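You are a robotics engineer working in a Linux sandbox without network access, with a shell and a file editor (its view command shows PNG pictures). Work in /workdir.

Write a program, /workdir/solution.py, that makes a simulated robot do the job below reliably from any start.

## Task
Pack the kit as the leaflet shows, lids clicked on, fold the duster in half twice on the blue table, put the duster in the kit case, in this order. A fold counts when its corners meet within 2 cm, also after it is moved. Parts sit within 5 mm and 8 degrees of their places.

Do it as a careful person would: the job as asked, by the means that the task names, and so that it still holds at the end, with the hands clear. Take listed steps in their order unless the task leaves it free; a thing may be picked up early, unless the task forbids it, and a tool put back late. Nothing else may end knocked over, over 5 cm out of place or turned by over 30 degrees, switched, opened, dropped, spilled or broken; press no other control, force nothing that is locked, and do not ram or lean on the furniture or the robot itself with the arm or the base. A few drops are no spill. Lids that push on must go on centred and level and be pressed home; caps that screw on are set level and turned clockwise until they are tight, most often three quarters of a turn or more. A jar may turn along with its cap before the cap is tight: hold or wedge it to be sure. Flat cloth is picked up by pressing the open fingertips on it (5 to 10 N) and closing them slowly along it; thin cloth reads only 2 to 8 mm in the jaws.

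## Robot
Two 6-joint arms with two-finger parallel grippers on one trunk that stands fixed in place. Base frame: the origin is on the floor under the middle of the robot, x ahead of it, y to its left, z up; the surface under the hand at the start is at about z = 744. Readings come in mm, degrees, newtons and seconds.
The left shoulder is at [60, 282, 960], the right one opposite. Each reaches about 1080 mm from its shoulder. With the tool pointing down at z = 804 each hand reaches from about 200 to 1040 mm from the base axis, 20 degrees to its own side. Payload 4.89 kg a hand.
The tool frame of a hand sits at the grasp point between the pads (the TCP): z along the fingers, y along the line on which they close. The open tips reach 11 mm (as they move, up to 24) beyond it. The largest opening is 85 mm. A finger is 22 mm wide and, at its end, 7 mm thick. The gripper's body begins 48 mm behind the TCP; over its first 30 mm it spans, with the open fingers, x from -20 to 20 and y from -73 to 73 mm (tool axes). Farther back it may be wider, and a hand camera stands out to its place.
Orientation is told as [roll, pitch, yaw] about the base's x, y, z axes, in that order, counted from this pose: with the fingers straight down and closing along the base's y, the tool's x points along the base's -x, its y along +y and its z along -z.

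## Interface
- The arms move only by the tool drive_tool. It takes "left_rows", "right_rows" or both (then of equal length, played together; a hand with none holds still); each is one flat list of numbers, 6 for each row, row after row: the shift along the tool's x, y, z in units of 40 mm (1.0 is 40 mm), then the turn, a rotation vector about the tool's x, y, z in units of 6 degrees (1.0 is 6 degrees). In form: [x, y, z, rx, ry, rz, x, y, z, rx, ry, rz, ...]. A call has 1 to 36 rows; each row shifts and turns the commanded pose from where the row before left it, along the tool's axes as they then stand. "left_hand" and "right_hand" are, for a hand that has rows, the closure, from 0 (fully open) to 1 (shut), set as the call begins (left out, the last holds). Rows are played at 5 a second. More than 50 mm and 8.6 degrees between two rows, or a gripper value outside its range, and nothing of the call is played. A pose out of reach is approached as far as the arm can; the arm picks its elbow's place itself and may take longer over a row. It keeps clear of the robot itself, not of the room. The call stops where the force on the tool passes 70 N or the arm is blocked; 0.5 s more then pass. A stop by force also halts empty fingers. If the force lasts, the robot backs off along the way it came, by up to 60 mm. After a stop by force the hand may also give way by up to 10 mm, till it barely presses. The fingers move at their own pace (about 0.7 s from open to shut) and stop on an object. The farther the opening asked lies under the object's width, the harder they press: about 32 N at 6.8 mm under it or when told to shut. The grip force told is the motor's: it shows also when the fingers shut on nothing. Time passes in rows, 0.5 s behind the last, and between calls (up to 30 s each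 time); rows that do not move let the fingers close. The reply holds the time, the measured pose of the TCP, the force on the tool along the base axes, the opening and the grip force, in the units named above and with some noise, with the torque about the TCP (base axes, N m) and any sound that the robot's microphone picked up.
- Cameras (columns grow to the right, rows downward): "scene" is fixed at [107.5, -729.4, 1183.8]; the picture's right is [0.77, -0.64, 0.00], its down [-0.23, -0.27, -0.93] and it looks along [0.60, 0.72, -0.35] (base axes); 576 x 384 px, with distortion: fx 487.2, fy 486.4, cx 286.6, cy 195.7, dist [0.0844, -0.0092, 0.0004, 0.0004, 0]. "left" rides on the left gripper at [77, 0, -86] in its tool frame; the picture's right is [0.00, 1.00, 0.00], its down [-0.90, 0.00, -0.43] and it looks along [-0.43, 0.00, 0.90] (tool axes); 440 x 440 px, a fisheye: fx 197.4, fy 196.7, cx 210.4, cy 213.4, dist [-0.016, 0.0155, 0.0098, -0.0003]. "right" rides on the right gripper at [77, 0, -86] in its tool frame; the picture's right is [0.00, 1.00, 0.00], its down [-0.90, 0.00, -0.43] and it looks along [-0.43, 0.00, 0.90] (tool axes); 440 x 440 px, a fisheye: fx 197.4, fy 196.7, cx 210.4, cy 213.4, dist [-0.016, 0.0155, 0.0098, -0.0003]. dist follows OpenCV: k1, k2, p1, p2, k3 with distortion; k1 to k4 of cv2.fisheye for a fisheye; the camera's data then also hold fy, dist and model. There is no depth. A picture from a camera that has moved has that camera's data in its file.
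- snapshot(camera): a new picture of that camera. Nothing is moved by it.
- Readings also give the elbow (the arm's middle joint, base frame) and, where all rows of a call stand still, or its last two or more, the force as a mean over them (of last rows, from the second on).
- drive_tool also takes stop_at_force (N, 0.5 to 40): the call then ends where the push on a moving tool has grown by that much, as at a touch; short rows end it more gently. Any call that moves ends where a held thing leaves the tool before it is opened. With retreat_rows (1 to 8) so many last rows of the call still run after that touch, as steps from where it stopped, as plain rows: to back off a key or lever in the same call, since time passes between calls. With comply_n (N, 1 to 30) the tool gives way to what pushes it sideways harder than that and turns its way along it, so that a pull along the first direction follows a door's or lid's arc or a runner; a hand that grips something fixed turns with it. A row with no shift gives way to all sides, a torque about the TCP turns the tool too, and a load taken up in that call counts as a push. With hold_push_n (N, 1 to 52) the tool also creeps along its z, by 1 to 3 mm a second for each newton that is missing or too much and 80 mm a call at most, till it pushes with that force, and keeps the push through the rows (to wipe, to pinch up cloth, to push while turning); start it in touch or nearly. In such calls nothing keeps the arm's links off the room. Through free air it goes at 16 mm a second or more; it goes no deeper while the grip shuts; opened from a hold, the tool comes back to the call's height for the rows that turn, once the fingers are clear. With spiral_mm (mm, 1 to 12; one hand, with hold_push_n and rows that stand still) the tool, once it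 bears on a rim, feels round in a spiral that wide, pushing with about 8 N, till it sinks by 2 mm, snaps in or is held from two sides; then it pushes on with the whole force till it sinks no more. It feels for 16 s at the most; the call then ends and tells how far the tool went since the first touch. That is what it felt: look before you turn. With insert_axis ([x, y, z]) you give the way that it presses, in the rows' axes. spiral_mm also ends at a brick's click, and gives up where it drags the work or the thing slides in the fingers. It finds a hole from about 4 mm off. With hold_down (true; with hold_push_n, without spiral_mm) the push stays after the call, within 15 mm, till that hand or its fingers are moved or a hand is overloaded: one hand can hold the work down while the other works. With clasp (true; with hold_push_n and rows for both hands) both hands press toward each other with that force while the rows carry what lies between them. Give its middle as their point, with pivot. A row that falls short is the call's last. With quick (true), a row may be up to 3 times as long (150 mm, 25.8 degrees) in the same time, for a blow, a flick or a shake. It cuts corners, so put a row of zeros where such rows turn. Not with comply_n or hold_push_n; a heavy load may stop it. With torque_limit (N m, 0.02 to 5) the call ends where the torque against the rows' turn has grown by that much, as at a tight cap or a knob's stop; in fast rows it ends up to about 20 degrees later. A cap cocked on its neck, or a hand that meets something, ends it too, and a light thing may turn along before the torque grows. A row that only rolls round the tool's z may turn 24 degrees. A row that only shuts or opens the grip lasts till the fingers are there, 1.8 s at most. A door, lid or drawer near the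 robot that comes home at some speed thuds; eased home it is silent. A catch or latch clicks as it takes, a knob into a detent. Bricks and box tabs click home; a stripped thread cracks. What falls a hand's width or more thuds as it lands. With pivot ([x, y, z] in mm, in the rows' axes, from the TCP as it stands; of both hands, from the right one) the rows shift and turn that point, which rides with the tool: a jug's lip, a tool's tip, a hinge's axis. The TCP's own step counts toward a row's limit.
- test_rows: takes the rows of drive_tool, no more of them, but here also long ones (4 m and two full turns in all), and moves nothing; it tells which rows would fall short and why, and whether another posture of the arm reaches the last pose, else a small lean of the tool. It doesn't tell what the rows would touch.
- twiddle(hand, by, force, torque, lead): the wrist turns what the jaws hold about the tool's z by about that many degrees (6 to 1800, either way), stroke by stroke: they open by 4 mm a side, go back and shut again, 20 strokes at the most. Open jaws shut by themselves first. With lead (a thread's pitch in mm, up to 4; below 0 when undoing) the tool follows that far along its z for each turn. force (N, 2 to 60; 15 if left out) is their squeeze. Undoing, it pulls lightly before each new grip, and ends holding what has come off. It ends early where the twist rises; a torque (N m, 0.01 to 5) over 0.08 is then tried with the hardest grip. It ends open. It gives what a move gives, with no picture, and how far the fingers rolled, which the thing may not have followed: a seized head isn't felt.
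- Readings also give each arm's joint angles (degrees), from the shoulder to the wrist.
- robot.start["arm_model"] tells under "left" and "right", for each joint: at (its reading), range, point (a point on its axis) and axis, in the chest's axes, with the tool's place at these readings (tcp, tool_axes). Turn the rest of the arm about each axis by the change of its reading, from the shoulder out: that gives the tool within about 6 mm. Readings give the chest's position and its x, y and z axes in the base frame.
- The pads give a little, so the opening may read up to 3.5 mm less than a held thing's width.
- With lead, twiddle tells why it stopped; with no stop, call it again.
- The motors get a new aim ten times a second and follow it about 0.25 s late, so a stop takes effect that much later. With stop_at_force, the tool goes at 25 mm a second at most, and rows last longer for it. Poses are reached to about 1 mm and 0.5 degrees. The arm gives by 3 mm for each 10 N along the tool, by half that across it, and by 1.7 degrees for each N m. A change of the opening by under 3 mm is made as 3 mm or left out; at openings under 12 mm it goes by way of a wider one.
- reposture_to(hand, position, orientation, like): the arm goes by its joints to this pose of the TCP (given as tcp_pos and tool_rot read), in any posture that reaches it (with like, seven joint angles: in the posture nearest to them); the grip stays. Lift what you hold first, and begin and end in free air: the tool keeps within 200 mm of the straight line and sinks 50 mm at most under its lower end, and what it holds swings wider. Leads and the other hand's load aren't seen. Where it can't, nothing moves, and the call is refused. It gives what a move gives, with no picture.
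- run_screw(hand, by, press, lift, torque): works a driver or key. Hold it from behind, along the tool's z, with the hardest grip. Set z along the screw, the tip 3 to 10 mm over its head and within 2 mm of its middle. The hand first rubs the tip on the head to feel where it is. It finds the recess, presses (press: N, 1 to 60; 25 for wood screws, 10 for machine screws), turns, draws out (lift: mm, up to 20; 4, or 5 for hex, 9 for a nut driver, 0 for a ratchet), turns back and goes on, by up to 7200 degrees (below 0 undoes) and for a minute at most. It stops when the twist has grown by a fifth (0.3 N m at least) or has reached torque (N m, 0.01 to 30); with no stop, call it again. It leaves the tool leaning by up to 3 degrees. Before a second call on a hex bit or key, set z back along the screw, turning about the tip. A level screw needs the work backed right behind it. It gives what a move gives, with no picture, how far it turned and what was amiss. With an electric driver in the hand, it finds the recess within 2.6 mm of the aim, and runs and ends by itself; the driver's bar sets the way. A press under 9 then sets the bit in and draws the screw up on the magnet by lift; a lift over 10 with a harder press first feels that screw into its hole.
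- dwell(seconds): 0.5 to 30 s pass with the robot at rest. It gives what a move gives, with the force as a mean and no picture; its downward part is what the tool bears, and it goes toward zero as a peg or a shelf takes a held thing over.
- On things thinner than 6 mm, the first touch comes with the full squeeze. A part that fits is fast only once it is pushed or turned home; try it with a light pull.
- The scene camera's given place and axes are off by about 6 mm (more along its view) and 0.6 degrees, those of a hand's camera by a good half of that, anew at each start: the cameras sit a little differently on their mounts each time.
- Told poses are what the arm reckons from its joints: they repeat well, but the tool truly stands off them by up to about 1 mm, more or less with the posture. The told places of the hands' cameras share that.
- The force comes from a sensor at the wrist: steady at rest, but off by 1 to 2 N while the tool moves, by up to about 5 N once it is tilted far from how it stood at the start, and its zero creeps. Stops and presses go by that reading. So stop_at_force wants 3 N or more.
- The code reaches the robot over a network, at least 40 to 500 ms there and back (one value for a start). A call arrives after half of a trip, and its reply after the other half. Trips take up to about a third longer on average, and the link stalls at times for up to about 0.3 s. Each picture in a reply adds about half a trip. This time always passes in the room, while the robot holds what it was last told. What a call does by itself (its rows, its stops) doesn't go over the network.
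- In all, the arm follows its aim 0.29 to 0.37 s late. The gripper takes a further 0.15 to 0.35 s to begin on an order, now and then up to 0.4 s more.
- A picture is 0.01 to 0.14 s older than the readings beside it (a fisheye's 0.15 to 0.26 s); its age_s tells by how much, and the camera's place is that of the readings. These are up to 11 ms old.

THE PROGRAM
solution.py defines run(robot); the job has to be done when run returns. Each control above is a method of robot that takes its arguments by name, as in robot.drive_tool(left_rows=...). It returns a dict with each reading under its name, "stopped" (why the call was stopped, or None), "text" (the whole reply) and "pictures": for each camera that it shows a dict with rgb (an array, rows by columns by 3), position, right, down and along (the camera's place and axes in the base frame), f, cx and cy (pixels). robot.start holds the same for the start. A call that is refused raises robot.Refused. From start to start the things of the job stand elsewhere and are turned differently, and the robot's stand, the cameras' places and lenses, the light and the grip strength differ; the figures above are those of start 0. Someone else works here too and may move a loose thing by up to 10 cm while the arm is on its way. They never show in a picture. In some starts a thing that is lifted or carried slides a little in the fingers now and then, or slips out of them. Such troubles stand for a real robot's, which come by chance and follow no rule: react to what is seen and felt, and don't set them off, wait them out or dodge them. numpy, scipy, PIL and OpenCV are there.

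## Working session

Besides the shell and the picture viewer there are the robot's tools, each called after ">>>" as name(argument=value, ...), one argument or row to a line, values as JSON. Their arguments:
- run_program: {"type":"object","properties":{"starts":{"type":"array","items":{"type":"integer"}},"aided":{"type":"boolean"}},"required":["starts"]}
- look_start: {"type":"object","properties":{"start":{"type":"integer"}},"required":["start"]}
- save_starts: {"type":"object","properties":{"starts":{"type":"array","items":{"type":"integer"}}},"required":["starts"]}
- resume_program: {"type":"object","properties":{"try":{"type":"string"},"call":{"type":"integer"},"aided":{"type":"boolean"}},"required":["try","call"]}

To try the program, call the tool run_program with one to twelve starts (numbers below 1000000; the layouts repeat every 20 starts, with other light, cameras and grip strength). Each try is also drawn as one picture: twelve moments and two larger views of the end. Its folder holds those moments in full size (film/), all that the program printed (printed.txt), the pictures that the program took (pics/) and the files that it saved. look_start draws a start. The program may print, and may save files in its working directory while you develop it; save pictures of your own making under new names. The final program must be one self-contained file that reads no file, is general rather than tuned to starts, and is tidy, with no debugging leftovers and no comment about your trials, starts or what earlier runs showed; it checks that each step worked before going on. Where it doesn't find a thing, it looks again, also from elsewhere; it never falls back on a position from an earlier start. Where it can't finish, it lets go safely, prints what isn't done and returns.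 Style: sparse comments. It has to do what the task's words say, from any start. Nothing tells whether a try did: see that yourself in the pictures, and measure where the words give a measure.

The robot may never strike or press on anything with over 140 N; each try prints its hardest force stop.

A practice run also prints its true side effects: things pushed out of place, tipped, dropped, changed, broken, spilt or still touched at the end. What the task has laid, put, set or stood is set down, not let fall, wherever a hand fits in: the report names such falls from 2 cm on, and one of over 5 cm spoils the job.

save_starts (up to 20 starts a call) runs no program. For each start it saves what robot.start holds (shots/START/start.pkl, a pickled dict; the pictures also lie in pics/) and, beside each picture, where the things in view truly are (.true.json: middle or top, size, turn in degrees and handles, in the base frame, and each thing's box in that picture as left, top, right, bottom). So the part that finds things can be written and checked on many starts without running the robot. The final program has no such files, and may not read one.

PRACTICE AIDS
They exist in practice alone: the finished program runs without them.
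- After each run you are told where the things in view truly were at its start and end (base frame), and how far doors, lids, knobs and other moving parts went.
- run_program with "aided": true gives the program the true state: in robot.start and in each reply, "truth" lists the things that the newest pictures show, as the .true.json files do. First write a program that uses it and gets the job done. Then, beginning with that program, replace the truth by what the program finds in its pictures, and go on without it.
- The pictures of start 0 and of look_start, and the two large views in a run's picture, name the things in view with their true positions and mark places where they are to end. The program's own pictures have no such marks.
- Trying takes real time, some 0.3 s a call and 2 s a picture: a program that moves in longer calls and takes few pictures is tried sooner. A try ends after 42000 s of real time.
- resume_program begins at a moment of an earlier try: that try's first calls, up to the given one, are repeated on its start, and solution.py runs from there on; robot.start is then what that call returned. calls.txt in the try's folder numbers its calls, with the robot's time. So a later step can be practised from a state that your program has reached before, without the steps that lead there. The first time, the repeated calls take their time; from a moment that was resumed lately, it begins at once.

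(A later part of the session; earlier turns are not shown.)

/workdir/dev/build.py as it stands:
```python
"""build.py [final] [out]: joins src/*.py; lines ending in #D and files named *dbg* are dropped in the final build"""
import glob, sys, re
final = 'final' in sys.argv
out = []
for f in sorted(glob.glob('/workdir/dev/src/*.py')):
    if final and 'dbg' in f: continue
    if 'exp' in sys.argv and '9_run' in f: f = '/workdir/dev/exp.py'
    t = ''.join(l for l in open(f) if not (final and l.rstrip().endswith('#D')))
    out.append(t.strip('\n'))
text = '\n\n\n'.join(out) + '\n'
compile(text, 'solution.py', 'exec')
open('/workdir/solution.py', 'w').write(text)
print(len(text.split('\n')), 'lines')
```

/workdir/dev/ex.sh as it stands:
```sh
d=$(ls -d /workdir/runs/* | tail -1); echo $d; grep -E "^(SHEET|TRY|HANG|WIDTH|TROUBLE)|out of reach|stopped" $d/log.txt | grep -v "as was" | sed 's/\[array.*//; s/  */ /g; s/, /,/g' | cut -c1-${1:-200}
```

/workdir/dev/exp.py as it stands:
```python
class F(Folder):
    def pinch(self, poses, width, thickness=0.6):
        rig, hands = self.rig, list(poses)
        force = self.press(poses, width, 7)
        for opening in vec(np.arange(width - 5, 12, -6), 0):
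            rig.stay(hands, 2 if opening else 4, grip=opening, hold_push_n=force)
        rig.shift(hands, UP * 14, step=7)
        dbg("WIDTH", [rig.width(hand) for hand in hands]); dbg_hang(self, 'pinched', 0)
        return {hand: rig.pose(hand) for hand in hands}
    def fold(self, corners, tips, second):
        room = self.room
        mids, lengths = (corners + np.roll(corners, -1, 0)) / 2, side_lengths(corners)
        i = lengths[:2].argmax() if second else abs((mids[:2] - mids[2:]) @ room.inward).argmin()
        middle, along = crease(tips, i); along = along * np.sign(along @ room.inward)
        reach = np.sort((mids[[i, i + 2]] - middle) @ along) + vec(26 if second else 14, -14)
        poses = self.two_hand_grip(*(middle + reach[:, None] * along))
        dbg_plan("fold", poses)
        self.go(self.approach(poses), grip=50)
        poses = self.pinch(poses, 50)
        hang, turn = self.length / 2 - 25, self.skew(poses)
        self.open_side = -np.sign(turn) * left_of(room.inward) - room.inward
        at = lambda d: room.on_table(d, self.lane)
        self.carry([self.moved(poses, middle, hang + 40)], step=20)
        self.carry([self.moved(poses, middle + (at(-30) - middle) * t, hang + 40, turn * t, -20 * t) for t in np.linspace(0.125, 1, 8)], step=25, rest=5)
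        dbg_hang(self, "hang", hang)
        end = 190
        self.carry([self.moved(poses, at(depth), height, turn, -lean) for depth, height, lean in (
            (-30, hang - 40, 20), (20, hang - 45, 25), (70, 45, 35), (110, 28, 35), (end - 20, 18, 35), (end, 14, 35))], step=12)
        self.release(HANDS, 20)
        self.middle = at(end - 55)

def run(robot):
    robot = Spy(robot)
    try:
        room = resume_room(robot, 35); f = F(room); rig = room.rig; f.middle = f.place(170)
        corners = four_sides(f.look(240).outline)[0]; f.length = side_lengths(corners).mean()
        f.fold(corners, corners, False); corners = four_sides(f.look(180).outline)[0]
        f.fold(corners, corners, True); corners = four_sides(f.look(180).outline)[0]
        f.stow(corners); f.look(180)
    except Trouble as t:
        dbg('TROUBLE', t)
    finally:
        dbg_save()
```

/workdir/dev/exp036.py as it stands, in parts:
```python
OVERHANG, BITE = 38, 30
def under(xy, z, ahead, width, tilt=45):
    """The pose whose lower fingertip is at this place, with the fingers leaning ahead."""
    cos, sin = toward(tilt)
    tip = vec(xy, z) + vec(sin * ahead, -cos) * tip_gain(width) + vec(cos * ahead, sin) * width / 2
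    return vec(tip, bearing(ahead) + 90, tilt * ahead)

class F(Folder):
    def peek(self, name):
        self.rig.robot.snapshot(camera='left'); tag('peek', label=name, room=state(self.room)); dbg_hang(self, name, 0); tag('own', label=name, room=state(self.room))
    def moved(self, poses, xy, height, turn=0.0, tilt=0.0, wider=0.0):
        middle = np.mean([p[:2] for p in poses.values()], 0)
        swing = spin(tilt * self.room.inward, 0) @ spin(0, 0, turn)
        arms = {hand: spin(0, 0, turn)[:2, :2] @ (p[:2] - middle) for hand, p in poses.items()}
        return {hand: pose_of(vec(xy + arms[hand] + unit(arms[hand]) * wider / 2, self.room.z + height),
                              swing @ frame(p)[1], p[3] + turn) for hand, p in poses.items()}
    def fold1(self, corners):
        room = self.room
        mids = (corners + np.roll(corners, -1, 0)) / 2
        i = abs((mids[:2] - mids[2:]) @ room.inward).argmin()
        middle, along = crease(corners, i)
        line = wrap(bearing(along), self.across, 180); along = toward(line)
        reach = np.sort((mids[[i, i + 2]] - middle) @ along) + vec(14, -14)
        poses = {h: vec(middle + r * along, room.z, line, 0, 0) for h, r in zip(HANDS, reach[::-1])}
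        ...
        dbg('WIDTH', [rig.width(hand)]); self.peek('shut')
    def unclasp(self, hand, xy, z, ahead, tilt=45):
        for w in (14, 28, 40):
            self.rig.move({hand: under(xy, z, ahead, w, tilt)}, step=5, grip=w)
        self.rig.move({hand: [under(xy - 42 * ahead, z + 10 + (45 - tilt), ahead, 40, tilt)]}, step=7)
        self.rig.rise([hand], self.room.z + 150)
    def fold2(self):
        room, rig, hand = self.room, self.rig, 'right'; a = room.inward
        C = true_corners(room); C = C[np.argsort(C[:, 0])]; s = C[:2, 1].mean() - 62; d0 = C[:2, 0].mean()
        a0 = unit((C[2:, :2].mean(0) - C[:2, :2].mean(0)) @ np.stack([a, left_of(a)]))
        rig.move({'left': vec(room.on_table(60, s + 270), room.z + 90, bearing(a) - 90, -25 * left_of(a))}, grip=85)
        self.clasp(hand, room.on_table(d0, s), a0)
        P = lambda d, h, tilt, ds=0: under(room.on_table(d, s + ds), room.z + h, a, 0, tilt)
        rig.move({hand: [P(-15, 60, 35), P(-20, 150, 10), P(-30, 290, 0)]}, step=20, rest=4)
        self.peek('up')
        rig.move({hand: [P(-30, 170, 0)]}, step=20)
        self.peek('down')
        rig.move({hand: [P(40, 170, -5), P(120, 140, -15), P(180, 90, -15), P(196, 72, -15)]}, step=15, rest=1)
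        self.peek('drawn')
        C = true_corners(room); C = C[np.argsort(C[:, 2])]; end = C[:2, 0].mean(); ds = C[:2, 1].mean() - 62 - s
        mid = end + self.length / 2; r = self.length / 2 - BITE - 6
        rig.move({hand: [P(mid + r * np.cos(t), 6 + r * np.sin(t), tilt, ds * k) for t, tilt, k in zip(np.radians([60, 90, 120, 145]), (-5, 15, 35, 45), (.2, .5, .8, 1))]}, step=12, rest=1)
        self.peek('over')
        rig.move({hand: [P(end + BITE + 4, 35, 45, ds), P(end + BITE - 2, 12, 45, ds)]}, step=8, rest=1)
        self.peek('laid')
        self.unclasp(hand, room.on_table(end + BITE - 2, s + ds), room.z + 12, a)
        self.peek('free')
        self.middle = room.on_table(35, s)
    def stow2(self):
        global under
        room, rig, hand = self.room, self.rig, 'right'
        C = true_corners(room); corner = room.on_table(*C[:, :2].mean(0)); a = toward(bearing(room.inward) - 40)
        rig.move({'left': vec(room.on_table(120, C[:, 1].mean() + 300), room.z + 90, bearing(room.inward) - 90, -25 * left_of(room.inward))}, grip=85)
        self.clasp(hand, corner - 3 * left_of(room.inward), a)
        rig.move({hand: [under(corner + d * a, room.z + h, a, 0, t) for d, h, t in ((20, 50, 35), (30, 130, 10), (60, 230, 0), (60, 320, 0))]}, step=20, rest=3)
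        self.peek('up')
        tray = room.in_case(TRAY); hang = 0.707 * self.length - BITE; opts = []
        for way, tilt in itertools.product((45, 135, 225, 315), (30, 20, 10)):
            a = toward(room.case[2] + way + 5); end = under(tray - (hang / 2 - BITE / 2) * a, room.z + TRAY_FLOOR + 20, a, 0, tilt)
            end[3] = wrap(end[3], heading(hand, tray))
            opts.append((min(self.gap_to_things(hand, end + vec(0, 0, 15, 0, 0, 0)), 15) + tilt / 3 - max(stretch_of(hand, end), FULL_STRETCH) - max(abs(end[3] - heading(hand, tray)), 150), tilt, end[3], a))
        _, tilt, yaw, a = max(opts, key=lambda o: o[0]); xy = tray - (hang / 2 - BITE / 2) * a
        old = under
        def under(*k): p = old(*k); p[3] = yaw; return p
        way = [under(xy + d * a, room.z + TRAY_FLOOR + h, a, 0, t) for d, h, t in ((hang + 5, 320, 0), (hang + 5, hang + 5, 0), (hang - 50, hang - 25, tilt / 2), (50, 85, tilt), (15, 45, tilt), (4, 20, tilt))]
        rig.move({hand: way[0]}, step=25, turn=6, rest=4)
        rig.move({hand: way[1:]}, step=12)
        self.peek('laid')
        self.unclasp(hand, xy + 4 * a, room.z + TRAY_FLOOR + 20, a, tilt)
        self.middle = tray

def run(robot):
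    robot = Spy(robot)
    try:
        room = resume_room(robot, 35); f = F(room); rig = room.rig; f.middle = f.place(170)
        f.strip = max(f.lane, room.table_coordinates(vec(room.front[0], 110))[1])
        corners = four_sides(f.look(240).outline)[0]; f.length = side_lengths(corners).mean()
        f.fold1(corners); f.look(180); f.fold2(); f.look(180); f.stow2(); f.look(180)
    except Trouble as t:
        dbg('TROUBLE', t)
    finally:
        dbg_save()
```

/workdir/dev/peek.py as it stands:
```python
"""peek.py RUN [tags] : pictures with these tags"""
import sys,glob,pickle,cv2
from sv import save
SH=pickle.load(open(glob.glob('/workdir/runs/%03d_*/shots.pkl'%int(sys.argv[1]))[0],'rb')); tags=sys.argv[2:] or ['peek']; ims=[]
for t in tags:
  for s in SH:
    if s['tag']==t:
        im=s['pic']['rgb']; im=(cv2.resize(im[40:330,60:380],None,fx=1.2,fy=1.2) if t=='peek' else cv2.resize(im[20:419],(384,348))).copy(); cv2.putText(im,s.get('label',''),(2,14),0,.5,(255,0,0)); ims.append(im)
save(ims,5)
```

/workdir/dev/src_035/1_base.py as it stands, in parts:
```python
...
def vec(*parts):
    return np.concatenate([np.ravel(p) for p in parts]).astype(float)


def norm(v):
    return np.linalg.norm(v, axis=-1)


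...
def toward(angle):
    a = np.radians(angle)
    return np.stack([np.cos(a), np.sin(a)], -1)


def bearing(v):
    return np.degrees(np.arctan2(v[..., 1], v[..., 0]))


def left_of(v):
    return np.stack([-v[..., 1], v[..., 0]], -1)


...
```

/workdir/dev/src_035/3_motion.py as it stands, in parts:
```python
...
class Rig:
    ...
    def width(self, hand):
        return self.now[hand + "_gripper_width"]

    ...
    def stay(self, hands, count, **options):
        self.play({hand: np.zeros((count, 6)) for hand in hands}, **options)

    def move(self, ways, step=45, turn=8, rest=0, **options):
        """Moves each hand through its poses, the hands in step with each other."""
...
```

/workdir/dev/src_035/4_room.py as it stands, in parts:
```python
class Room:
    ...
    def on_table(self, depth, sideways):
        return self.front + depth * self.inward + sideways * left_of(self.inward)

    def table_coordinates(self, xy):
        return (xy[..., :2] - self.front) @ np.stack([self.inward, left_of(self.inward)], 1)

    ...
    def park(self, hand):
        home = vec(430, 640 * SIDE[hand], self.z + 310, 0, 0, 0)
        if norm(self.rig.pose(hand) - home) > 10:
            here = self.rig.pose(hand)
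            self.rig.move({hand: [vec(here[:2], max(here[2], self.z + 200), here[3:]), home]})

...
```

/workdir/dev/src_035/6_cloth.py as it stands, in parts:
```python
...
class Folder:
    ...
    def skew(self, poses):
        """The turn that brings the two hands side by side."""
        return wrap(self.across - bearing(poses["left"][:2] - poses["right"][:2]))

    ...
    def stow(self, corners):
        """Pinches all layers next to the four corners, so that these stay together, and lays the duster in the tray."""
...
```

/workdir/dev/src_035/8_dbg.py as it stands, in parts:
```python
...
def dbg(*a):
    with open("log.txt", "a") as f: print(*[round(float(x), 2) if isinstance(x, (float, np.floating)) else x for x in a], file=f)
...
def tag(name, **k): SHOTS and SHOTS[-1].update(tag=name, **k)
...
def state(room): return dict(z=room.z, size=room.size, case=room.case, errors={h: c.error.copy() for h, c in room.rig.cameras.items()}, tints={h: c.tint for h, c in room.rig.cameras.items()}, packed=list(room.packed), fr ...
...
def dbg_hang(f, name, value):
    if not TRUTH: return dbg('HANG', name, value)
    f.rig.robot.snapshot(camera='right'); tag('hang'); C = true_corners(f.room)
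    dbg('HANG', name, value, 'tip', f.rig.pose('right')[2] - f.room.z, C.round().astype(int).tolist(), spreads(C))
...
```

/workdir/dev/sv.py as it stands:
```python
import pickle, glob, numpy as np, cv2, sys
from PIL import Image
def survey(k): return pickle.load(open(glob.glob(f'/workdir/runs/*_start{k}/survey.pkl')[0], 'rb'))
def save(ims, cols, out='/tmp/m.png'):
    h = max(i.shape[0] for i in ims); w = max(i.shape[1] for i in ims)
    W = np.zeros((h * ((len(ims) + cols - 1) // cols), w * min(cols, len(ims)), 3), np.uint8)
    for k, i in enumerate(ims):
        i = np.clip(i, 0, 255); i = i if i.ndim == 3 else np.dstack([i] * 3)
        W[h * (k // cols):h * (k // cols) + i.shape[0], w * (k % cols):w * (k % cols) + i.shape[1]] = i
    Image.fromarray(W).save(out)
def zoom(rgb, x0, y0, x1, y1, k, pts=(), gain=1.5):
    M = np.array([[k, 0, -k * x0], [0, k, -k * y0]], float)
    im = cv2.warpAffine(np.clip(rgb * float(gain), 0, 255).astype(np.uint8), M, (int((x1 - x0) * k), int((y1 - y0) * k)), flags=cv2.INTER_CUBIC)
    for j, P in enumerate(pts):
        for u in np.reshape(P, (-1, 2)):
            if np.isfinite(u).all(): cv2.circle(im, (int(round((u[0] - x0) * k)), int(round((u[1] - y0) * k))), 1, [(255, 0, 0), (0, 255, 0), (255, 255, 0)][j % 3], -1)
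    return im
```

View /tmp/m.png

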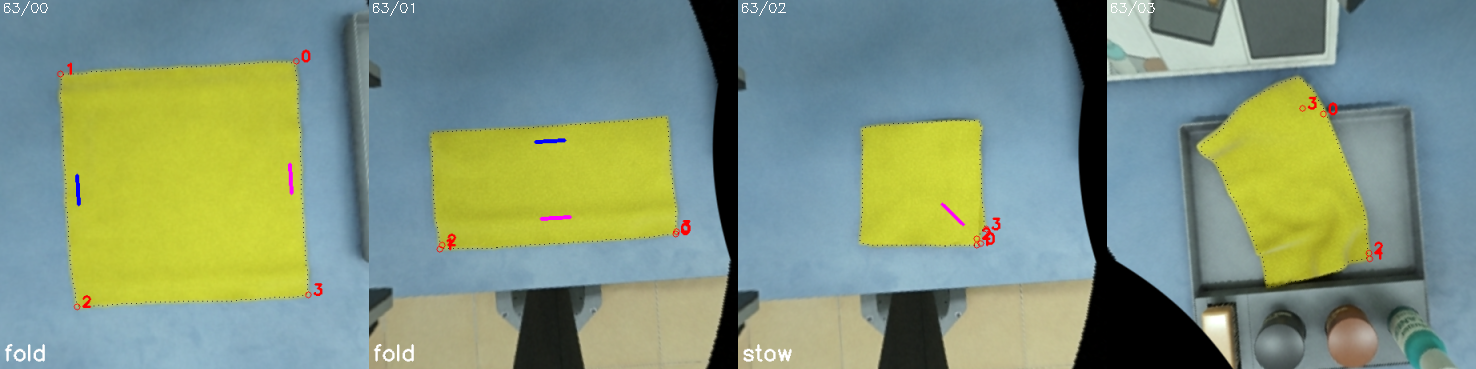

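```bash
cd /workdir
python3 - <<'E'
t=open('/workdir/dev/exp.py').read(); o=open('/workdir/dev/exp036.py').read()
head=o[:o.index('class F')].replace('38, 30','32, 27')+'SKEW, W = 25, 38\n'
t=t.replace('grip=50)','grip=W)').replace('self.pinch(poses, 50)','self.pinch(poses, W)').replace('self.length / 2 - 25, self.skew(poses)','self.length / 2 - 18, self.skew(poses) - SKEW * second')
t=t.replace("        at = lambda d: room.on_table(d, self.lane)\n","""        ahead = toward(bearing(room.inward) - SKEW * second); half = norm(poses['left'][:2] - poses['right'][:2]) / 2
        base = room.on_table(-half * np.sin(np.radians(SKEW * second)), self.lane + 110 * second)
        at = lambda d: base + d * ahead
        end = 137 + (-OVERHANG - room.table_coordinates(base - left_of(ahead) * (half + 26))[0]) / (ahead @ room.inward) if second else 190
""").replace("        end = 190\n","")
new='''    def peek(self, name):
        dbg_hang(self, name, 0); tag('own', label=name, room=state(self.room))
    def clasp(self, hand, edge, ahead):
        rig, z = self.rig, self.room.z
        rig.move({hand: under(edge - 25 * ahead, z + 80, ahead, 76)}, grip=76)
        bite = (-8 - self.room.table_coordinates(edge)[0]) / (ahead @ self.room.inward); dbg('TRY bite', bite)
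        rig.move({hand: [under(edge + d * ahead, z + h, ahead, 76) for d, h in ((-25, -36), (bite - 14, -36))]}, step=15)
        self.peek('under')
        rig.move({hand: under(edge + bite * ahead, z + 4, ahead, 76)}, step=6)
        self.peek('lifted')
        for w in (62, 49, 36, 24, 12, 0):
            rig.move({hand: under(edge + bite * ahead, z + 4, ahead, w)}, step=5, grip=w)
        rig.stay([hand], 1, grip=0)
        dbg('WIDTH', [rig.width(hand)]); self.peek('shut')
'''+o[o.index('    def unclasp'):o.index('    def fold2')]+o[o.index('    def stow2'):o.index('def run')]
new=new.replace("bearing(room.inward) - 40","bearing(room.inward) + 45 - SKEW").replace("corner - 3 * left_of(room.inward)","corner")
new=new.replace("rig.move({'left': vec(room.on_table(120, C[:, 1].mean() + 300), room.z + 90, bearing(room.inward) - 90, -25 * left_of(room.inward))}, grip=85)","room.park('left')")
t=t.replace('\ndef run',new+'def run').replace('f.stow(corners)','f.stow2()')
open('/workdir/dev/exp.py','w').write(head+t)
E
python3 dev/build.py exp && python3 dev/dry.py 35 71 3 4 5 8 2>&1 | tail -3
```

```text
1574 lines
89
    901.6 left_hand=
```

>>> resume_program(
  try="035_start63",
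  call=237,
  aided=true,
)

```text
start 63: the program ran to its end; ended at 699 s after 49 calls; force stops 0; side effects: none; picture: runs/041_start63/film.png
truly, at the start (base frame, mm): kit case middle [630.0, -339.0, 753.0], turned 95.0 degrees; cleaner bottle middle [429.0, 44.0, 789.0], turned -155.0 degrees; suede brush middle [381.0, 329.0, 758.0], turned 108.0 degrees; brown cream jar middle [456.0, -87.0, 761.0], turned -97.0 degrees; black cream jar middle [603.0, 330.0, 761.0], turned 163.0 degrees; bottle cap middle [402.0, 228.0, 753.0], turned 24.0 degrees; brown jar lid middle [618.0, 1.0, 747.0], turned 149.0 degrees; black jar lid middle [674.0, -97.0, 747.0], turned 130.0 degrees; duster middle [660.0, 234.0, 761.0], its own corners [[582.0, 294.0, 747.0], [650.0, 224.0, 742.0], [615.0, 183.0, 764.0], [696.0, 334.0, 742.0]], 26% lying open; blue table top [680.0, -60.0, 741.0], turned -86.0 degrees; kit case top [677.0, -336.0, 745.0], turned 95.0 degrees; kit leaflet middle [927.0, -169.0, 868.0], turned -86.0 degrees
truly, at the end (base frame, mm): kit case middle [632.0, -340.0, 753.0], turned 95.0 degrees; cleaner bottle middle [540.0, -454.0, 799.0], turned 98.0 degrees; suede brush middle [525.0, -246.0, 768.0], turned 95.0 degrees; brown cream jar middle [537.0, -389.0, 771.0], turned 152.0 degrees; black cream jar middle [531.0, -314.0, 771.0], turned 122.0 degrees; bottle cap middle [540.0, -454.0, 840.0], turned -126.0 degrees; brown jar lid middle [537.0, -389.0, 790.0], turned 38.0 degrees; black jar lid middle [531.0, -314.0, 790.0], turned 58.0 degrees; duster middle [382.0, 65.0, 745.0], its own corners [[337.0, 154.0, 746.0], [338.0, 155.0, 745.0], [346.0, 148.0, 742.0], [340.0, 154.0, 749.0]], 26% lying open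; blue table top [680.0, -60.0, 741.0], turned -86.0 degrees; kit case top [679.0, -336.0, 745.0], turned 95.0 degrees
```

```bash
cd /workdir; bash dev/ex.sh; cd dev; python3 peek.py 41 own sheet
```

```text
/workdir/runs/041_start63
SHEET 0 True 86050 [[398,-84,2],[401,211,3],[110,210,3],[105,-80,3]] 10:295 20:411 21:291 30:292 31:415 32:289 1.0
WIDTH [2.4,2.8]
HANG pinched 0 tip 11.71 [[382,-85,2],[385,212,3],[129,213,3],[122,-81,2]] 10:297 20:391 21:256 30:259 31:393 32:294
HANG hang 128.77 tip 168.81 [[-31,-84,36],[-40,210,38],[-44,211,46],[-43,-82,39]] 10:294 20:294 21:8 30:12 31:292 32:292
SHEET 1 True 43624 [[57,-83,3],[59,214,2],[64,211,4],[60,-82,5]] 10:296 20:293 21:6 30:3 31:295 32:292 0.52
WIDTH [6.0,2.4]
HANG pinched 0 tip 15.55 [[61,-66,3],[56,196,2],[60,194,4],[63,-65,5]] 10:262 20:259 21:5 30:2 31:261 32:258
HANG hang 128.77 tip 169.53 [[-26,248,27],[-21,246,27],[-9,234,36],[-33,254,35]] 10:5 20:23 21:19 30:12 31:16 32:30
SHEET 2 True 21014 [[32,230,6],[33,231,5],[40,223,2],[35,230,9]] 10:1 20:11 21:11 30:4 31:4 32:11 0.26
TRY bite -45.73
 699.1 r [330.9,149.5,753.4] [-44.7,0.0,113.5] F[-5.6,1.0,6.8] w78.4 right hand out of reach,approached as far as the arm can: row 8 (row 8: the arm would meet the robot's body; 
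TROUBLE a hand did not get where it was sent
```

View /tmp/m.png

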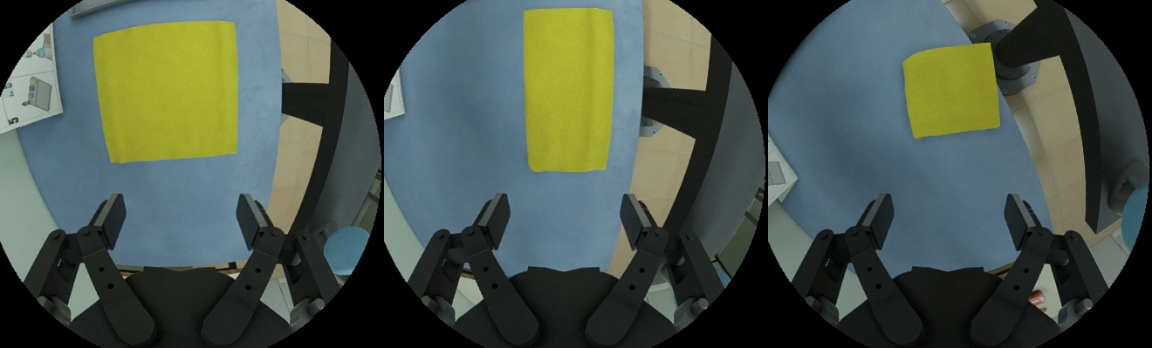

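```bash
cd /workdir && wc -l dev/src/* dev/exp.py && ls dev runs | head -150
```

```text
  112 dev/src/1_base.py
  247 dev/src/2_vision.py
  164 dev/src/3_motion.py
  177 dev/src/4_room.py
  222 dev/src/5_pack.py
  449 dev/src/6_cloth.py
   94 dev/src/8_dbg.py
   13 dev/src/9_run.py
   94 dev/exp.py
 1572 total
dev:
__pycache__
a.py
bot.py
build.py
cal24.pkl
callat.py
cam.py
cl0.py
cs.py
dry.py
ed.py
ex.sh
exp.py
exp036.py
fx.pkl
mont.py
off.py
pack0.py
peek.py
pinches.py
pstat.py
show.sh
src
src_035
stack.py
sv.py
t1.py
t2.py
t3.py
t4.py
t5.py
t6.py
t7.py
t8.py
t9.py
tops.py
vis.py

runs:
002_start0
003_start0
004_start0
005_start0
006_start0
007_start0
008_start0
009_start0
010_start0
011_start0
012_start0
013_start0
014_start0
015_start0
016_start0
017_start0
018_start0
019_start0
020_start0
021_start0
022_start0
023_start20
023_start21
023_start22
023_start23
023_start24
023_start25
023_start26
023_start27
024_start28
024_start29
024_start30
024_start31
024_start32
024_start33
024_start34
024_start35
024_start36
024_start37
024_start38
024_start39
025_start32
025_start34
025_start37
025_start39
025_start40
025_start41
025_start42
025_start43
025_start44
025_start45
025_start46
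025_start47
026_start34
026_start37
026_start41
026_start46
026_start48
026_start49
026_start50
026_start51
027_start52
027_start53
027_start54
027_start61
028_start54
029_start53
030_start54
031_start53
032_start54
033_start53
034_start53
035_start60
035_start62
035_start63
035_start64
035_start65
035_start66
035_start67
035_start68
035_start69
035_start70
035_start71
035_start81
036_start63
037_start63
038_start63
039_start63
040_start63
041_start63
```

```bash
cd /workdir && cat dev/src/1_base.py dev/src/3_motion.py
```

```text
"""Packs the cleaning kit, folds the duster twice and lays it in the case. Units: mm, degrees, N."""
import itertools
from collections import namedtuple

import cv2
import numpy as np
from scipy import ndimage
from scipy.optimize import linear_sum_assignment
from scipy.spatial.distance import cdist
from scipy.spatial.transform import Rotation

HANDS = ("left", "right")
SIDE = {"left": 1, "right": -1}
OTHER = {"left": "right", "right": "left"}
UP = np.array([0.0, 0.0, 1.0])
TIP = 24.6  # shut fingertips beyond the TCP
FULL_STRETCH = 811


class Trouble(Exception):
    """A step did not work."""


def vec(*parts):
    return np.concatenate([np.ravel(p) for p in parts]).astype(float)


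def norm(v):
    return np.linalg.norm(v, axis=-1)


def unit(v):
    return v / (norm(v)[..., None] + 1e-12)


def toward(angle):
    a = np.radians(angle)
    return np.stack([np.cos(a), np.sin(a)], -1)


def bearing(v):
    return np.degrees(np.arctan2(v[..., 1], v[..., 0]))


def left_of(v):
    return np.stack([-v[..., 1], v[..., 0]], -1)


def wrap(angle, around=0.0, period=360.0):
    return (angle - around + period / 2) % period - period / 2 + around


def at_height(xy, z):
    return np.concatenate([xy, np.broadcast_to(z, np.shape(xy)[:-1])[..., None]], -1)


def ramp(v, zero, one):
    return np.clip((v - zero) / (one - zero), 0, 1)


def spin(*rotvec):
    return Rotation.from_rotvec(vec(*rotvec), degrees=True).as_matrix()


def grid(low, high, step):
    axes = [np.arange(a, b + step / 2, step, dtype=float) for a, b in zip(low, high)]
    return np.stack(np.meshgrid(*axes, indexing="ij"), -1)


def largest(mask):
    labels, count = ndimage.label(mask)
    return labels == 1 + np.bincount(labels.ravel())[1:].argmax() if count else mask


class Shape:
    """A convex solid: a point or rectangle (half sizes), widened by a profile of (radius, height)."""

    def __init__(self, profile, half=(0, 0), kind="part"):
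        around = toward(np.arange(3.75, 360, 7.5))
        self.points = np.vstack([at_height(np.sign(around) * half + around * r, z) for r, z in profile])
        self.half, self.height = self.points.max(0)[:2], self.points[:, 2].max()
        self.round, self.kind = not any(half), kind

    def cloud(self, size, yaw=0, tilt=0):
        """Its points when it rests with its middle over the origin, tipped about its y by tilt."""
        points = (self.points - UP * self.height / 2) @ (spin(0, 0, yaw) @ spin(0, tilt, 0)).T * size
        return points - UP * points[:, 2].min()


# The kit at unit size; its true size is measured on the case.
DECK, WELL_FLOOR, TRAY_FLOOR, ROW = 22.3, 9.8, 4.0, 91.8
TRAY, TRAY_HALF = vec(0, -43), vec(120, 90)
CASE = Shape([(7, 0), (8.6, DECK)], (116, 128.5), "case")
JAR = Shape([(20.5, 0), (21.7, 1.5), (22.1, 28), (20.5, 36.7)])
LID = Shape([(23.5, 0), (23.5, 9.5), (22.5, 11)])
BRUSH = Shape([(1, 0), (3, 16), (3, 28.5), (1.5, 30.5)], (10.9, 32.2))
BOTTLE = Shape([(15, 0), (16.5, 1.5), (16.5, 58), (8, 75), (3.6, 86.5)])
CAP = Shape([(11.5, 0), (11.4, 20.8)])
JAR_WELL = Shape([(23.1, 0)], kind="hole")
BOTTLE_WELL = Shape([(17.55, 0)], kind="hole")
SLOT = Shape([(2, 0)], (12.8, 34.2), "hole")

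# along: place in the row; seat: height of its foot when packed; hold: fingertips above its foot
Part = namedtuple("Part", "name shape colour along seat hold well on")
PARTS = {p.name: p for p in (
    Part("black jar", JAR, "black", 30.4, WELL_FLOOR, 17, JAR_WELL, None),
    Part("brown jar", JAR, "brown", -36.2, WELL_FLOOR, 17, JAR_WELL, None),
    Part("black lid", LID, "black", 30.4, 39.5, 2.2, None, "black jar"),
    Part("brown lid", LID, "brown", -36.2, 39.5, 2.2, None, "brown jar"),
    Part("brush", BRUSH, "wood", 94.0, WELL_FLOOR, 18, SLOT, None),
    Part("bottle", BOTTLE, "bottle", -96.3, WELL_FLOOR, 30, BOTTLE_WELL, None),
    Part("cap", CAP, "white", -96.3, 80.0, 5, None, "bottle"))}
# A pose is x, y, z of the shut fingertips, the yaw, and the fingers' lean toward x and y.
def frame(pose):
    axes = spin(pose[5], -pose[4], 0) @ spin(0, 0, pose[3]) @ np.diag([-1.0, 1.0, -1.0])
    return pose[:3] - axes[:, 2] * TIP, axes


def pose_of(tip, axes, near_yaw):
    lean = unit(axes[:2, 2]) * np.degrees(np.arccos(min(1, -axes[2, 2])))
    return vec(tip, wrap(bearing(-spin(-lean[1], lean[0], 0) @ axes[:, 0]), near_yaw), lean)


def tip_gain(width):
    """How far the fingertips advance while they close from this width."""
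    return TIP - 11 - 57 * (np.sqrt(1 - (width / 114 - 0.1045) ** 2) - 0.768)


def shoulder(hand):
    return vec(60, 420 * SIDE[hand], 960)


def heading(hand, xy):
    """The direction of the arm's plane with the wrist over this point."""
    way = xy[:2] - shoulder(hand)[:2]
    return bearing(way) + SIDE[hand] * np.degrees(np.arcsin(min(1, 134 / norm(way))))


def distance(hand, xy):
    return norm(xy[..., :2] - shoulder(hand)[:2])


def wrist_joints(hand, tcp, axes):
    """The wrist's two joints and the forearm's end."""
    wrist = tcp - axes[:, 2] * 242
    across = vec(left_of(toward(heading(hand, wrist))), 0)
    inner = wrist - 100 * unit(np.cross(axes[:, 2], across))
    return wrist, inner, inner + SIDE[hand] * 134 * across


def stretch_of(hand, pose):
    """The distance that upper arm and forearm have to span."""
    return norm(wrist_joints(hand, *frame(pose))[2] - shoulder(hand))


def cramped(hand, pose):
    """Whether the wrist comes too near the trunk."""
    return stretch_of(hand, pose) < 200 or wrist_joints(hand, *frame(pose))[1][0] < 190


def arm_balls(hand, pose):
    """Hand, camera and forearm as balls: x, y, z and radius."""
    tcp, axes = frame(pose)
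    joints = wrist_joints(hand, tcp, axes)
    span = joints[2] - shoulder(hand)
    elbow = joints[2] - span / 2 + UP * np.sqrt(max(408 ** 2 - span @ span / 4, 0))
    hand_balls = np.array([(0, 12, 8, 14), (0, -12, 8, 14), (0, 28, -38, 22), (0, -28, -38, 22), (0, 35, -78, 32),
                           (0, -35, -78, 32), (80, 0, -92, 28), (0, 0, -130, 42), (0, 0, -185, 45)])
    return np.vstack([np.c_[tcp + hand_balls[:, :3] @ axes.T, hand_balls[:, 3]], at_height(np.array(joints), 60),
                      at_height(np.linspace(joints[2], elbow, 7), 50)])


def gap_between_arms(poses):
    a, b = (arm_balls(hand, within_reach(hand, pose)) for hand, pose in poses.items())
    return (cdist(a[:, :3], b[:, :3]) - a[:, 3:] - b[:, 3]).min()


def within_reach(hand, pose):
    """The pose, leaning outward as far as the arm needs it to."""
    pose = vec(pose)
    for _ in range(6):
        missing = stretch_of(hand, pose) - FULL_STRETCH
        if missing < 0.1:
            break
        pose[4:] += toward(heading(hand, pose)) * min(missing / 5, 8)
    return pose


def hand_boxes(width):
    """The gripper and its camera as boxes in the tool's frame."""
    half, end = width / 2, TIP - tip_gain(width)
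    return [(vec(-11, half - 1, -15), vec(11, half + 9, end)), (vec(-11, -half - 9, -15), vec(11, 1 - half, end)),
            (vec(-14, half - 2, -30), vec(14, half + 24, end - 12)),
            (vec(-14, -half - 24, -30), vec(14, 2 - half, end - 12)), (vec(-45, -80, -100), vec(25, 80, -24))]


class Rig:
    """The two hands and their cameras."""

    def __init__(self, robot):
        self.robot, self.now = robot, robot.start
        self.cameras = {hand: Camera() for hand in HANDS}

    def tool(self, hand):
        turn = Rotation.from_euler("xyz", self.now[hand + "_tool_rot"], degrees=True).as_matrix()
        return vec(self.now[hand + "_tcp_pos"]), turn @ np.diag([-1.0, 1.0, -1.0])

    def pose(self, hand):
        tcp, axes = self.tool(hand)
        return pose_of(tcp + axes[:, 2] * TIP, axes, heading(hand, tcp - axes[:, 2] * 242))

    def width(self, hand):
        return self.now[hand + "_gripper_width"]

    def force(self, hand):
        return vec(self.now.get(hand + "_mean force", self.now[hand + "_force"]))

    def view(self, hand, picture=None, held=()):
        picture = picture or self.robot.snapshot(camera=hand)["pictures"][hand]
        return View(picture, self.cameras[hand], self.tool(hand), hand_boxes(self.width(hand)) + list(held))

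    def play(self, rows, grip=None, **options):
        """Plays the rows; tells whether a touch that was asked for ended them."""
        if grip is not None:
            options.update({hand + "_hand": float(np.clip(1 - grip / 85, 0, 1)) for hand in rows})
        for first in range(0, len(next(iter(rows.values()))), 36):
            part = {hand + "_rows": np.ravel(r[first:first + 36]).tolist() for hand, r in rows.items()}
            self.now = self.robot.drive_tool(**part, **options)
            if self.now["stopped"]:
                if "as was asked" not in self.now["text"] and "spiral_mm" not in options:
                    raise Trouble(self.now["stopped"])
                return True
        return False

    def stay(self, hands, count, **options):
        self.play({hand: np.zeros((count, 6)) for hand in hands}, **options)

    def move(self, ways, step=45, turn=8, rest=0, **options):
        """Moves each hand through its poses, the hands in step with each other."""
        ways = {hand: np.vstack([self.pose(hand), way]) for hand, way in ways.items()}
        legs = np.diff(np.array(list(ways.values())), axis=1)
        counts = np.ceil(np.maximum(norm(legs[..., :3]) / step, norm(legs[..., 3:]) / turn).max(0) + 1e-6)
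        for slower in (1, 1.3, 2, 4):
            times = vec(0, *[i + np.arange(1, n + 1) / n for i, n in enumerate(np.ceil(counts * slower))])
            rows = {}
            for hand, way in ways.items():
                poses = np.array([np.interp(times, range(len(way)), column) for column in way.T]).T
                frames = [frame(poses[0])] + [frame(within_reach(hand, p)) for p in poses[1:]]
                frames += frames[-1:] * rest
                rows[hand] = np.array([vec((q - p) @ a / 40, Rotation.from_matrix(a.T @ b).as_rotvec(degrees=True) / 6)
                                       for (p, a), (q, b) in zip(frames, frames[1:])])
            if all(norm(r[:, :3]).max() < 1.24 and norm(r[:, 3:]).max() < 1.42 for r in rows.values()):
                break
        touched = self.play(rows, **options)
        if not touched and any(norm(self.pose(hand)[:3] - way[-1, :3]) > 30 for hand, way in ways.items()):
            raise Trouble("a hand did not get where it was sent")
        return touched

    def travel(self, ways, **options):
        """Moves the empty hands together or, if the arms are in each other's way, in turn."""
        for hands in (HANDS, ["right"], ["left"]):
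            try:
                self.move({hand: ways[hand] for hand in hands}, **options)
                if hands == HANDS:
                    return
            except Trouble:
                continue
        self.move(ways, **options)

    def shift(self, hands, by, **options):
        return self.move({hand: self.pose(hand) + vec(by, 0, 0, 0) for hand in hands}, **options)

    def rise(self, hands, z, **options):
        """Straight up to at least this height."""
        poses = {hand: self.pose(hand) for hand in hands}
        self.move({hand: vec(p[:2], max(p[2], z), p[3:]) for hand, p in poses.items()}, **options)
```

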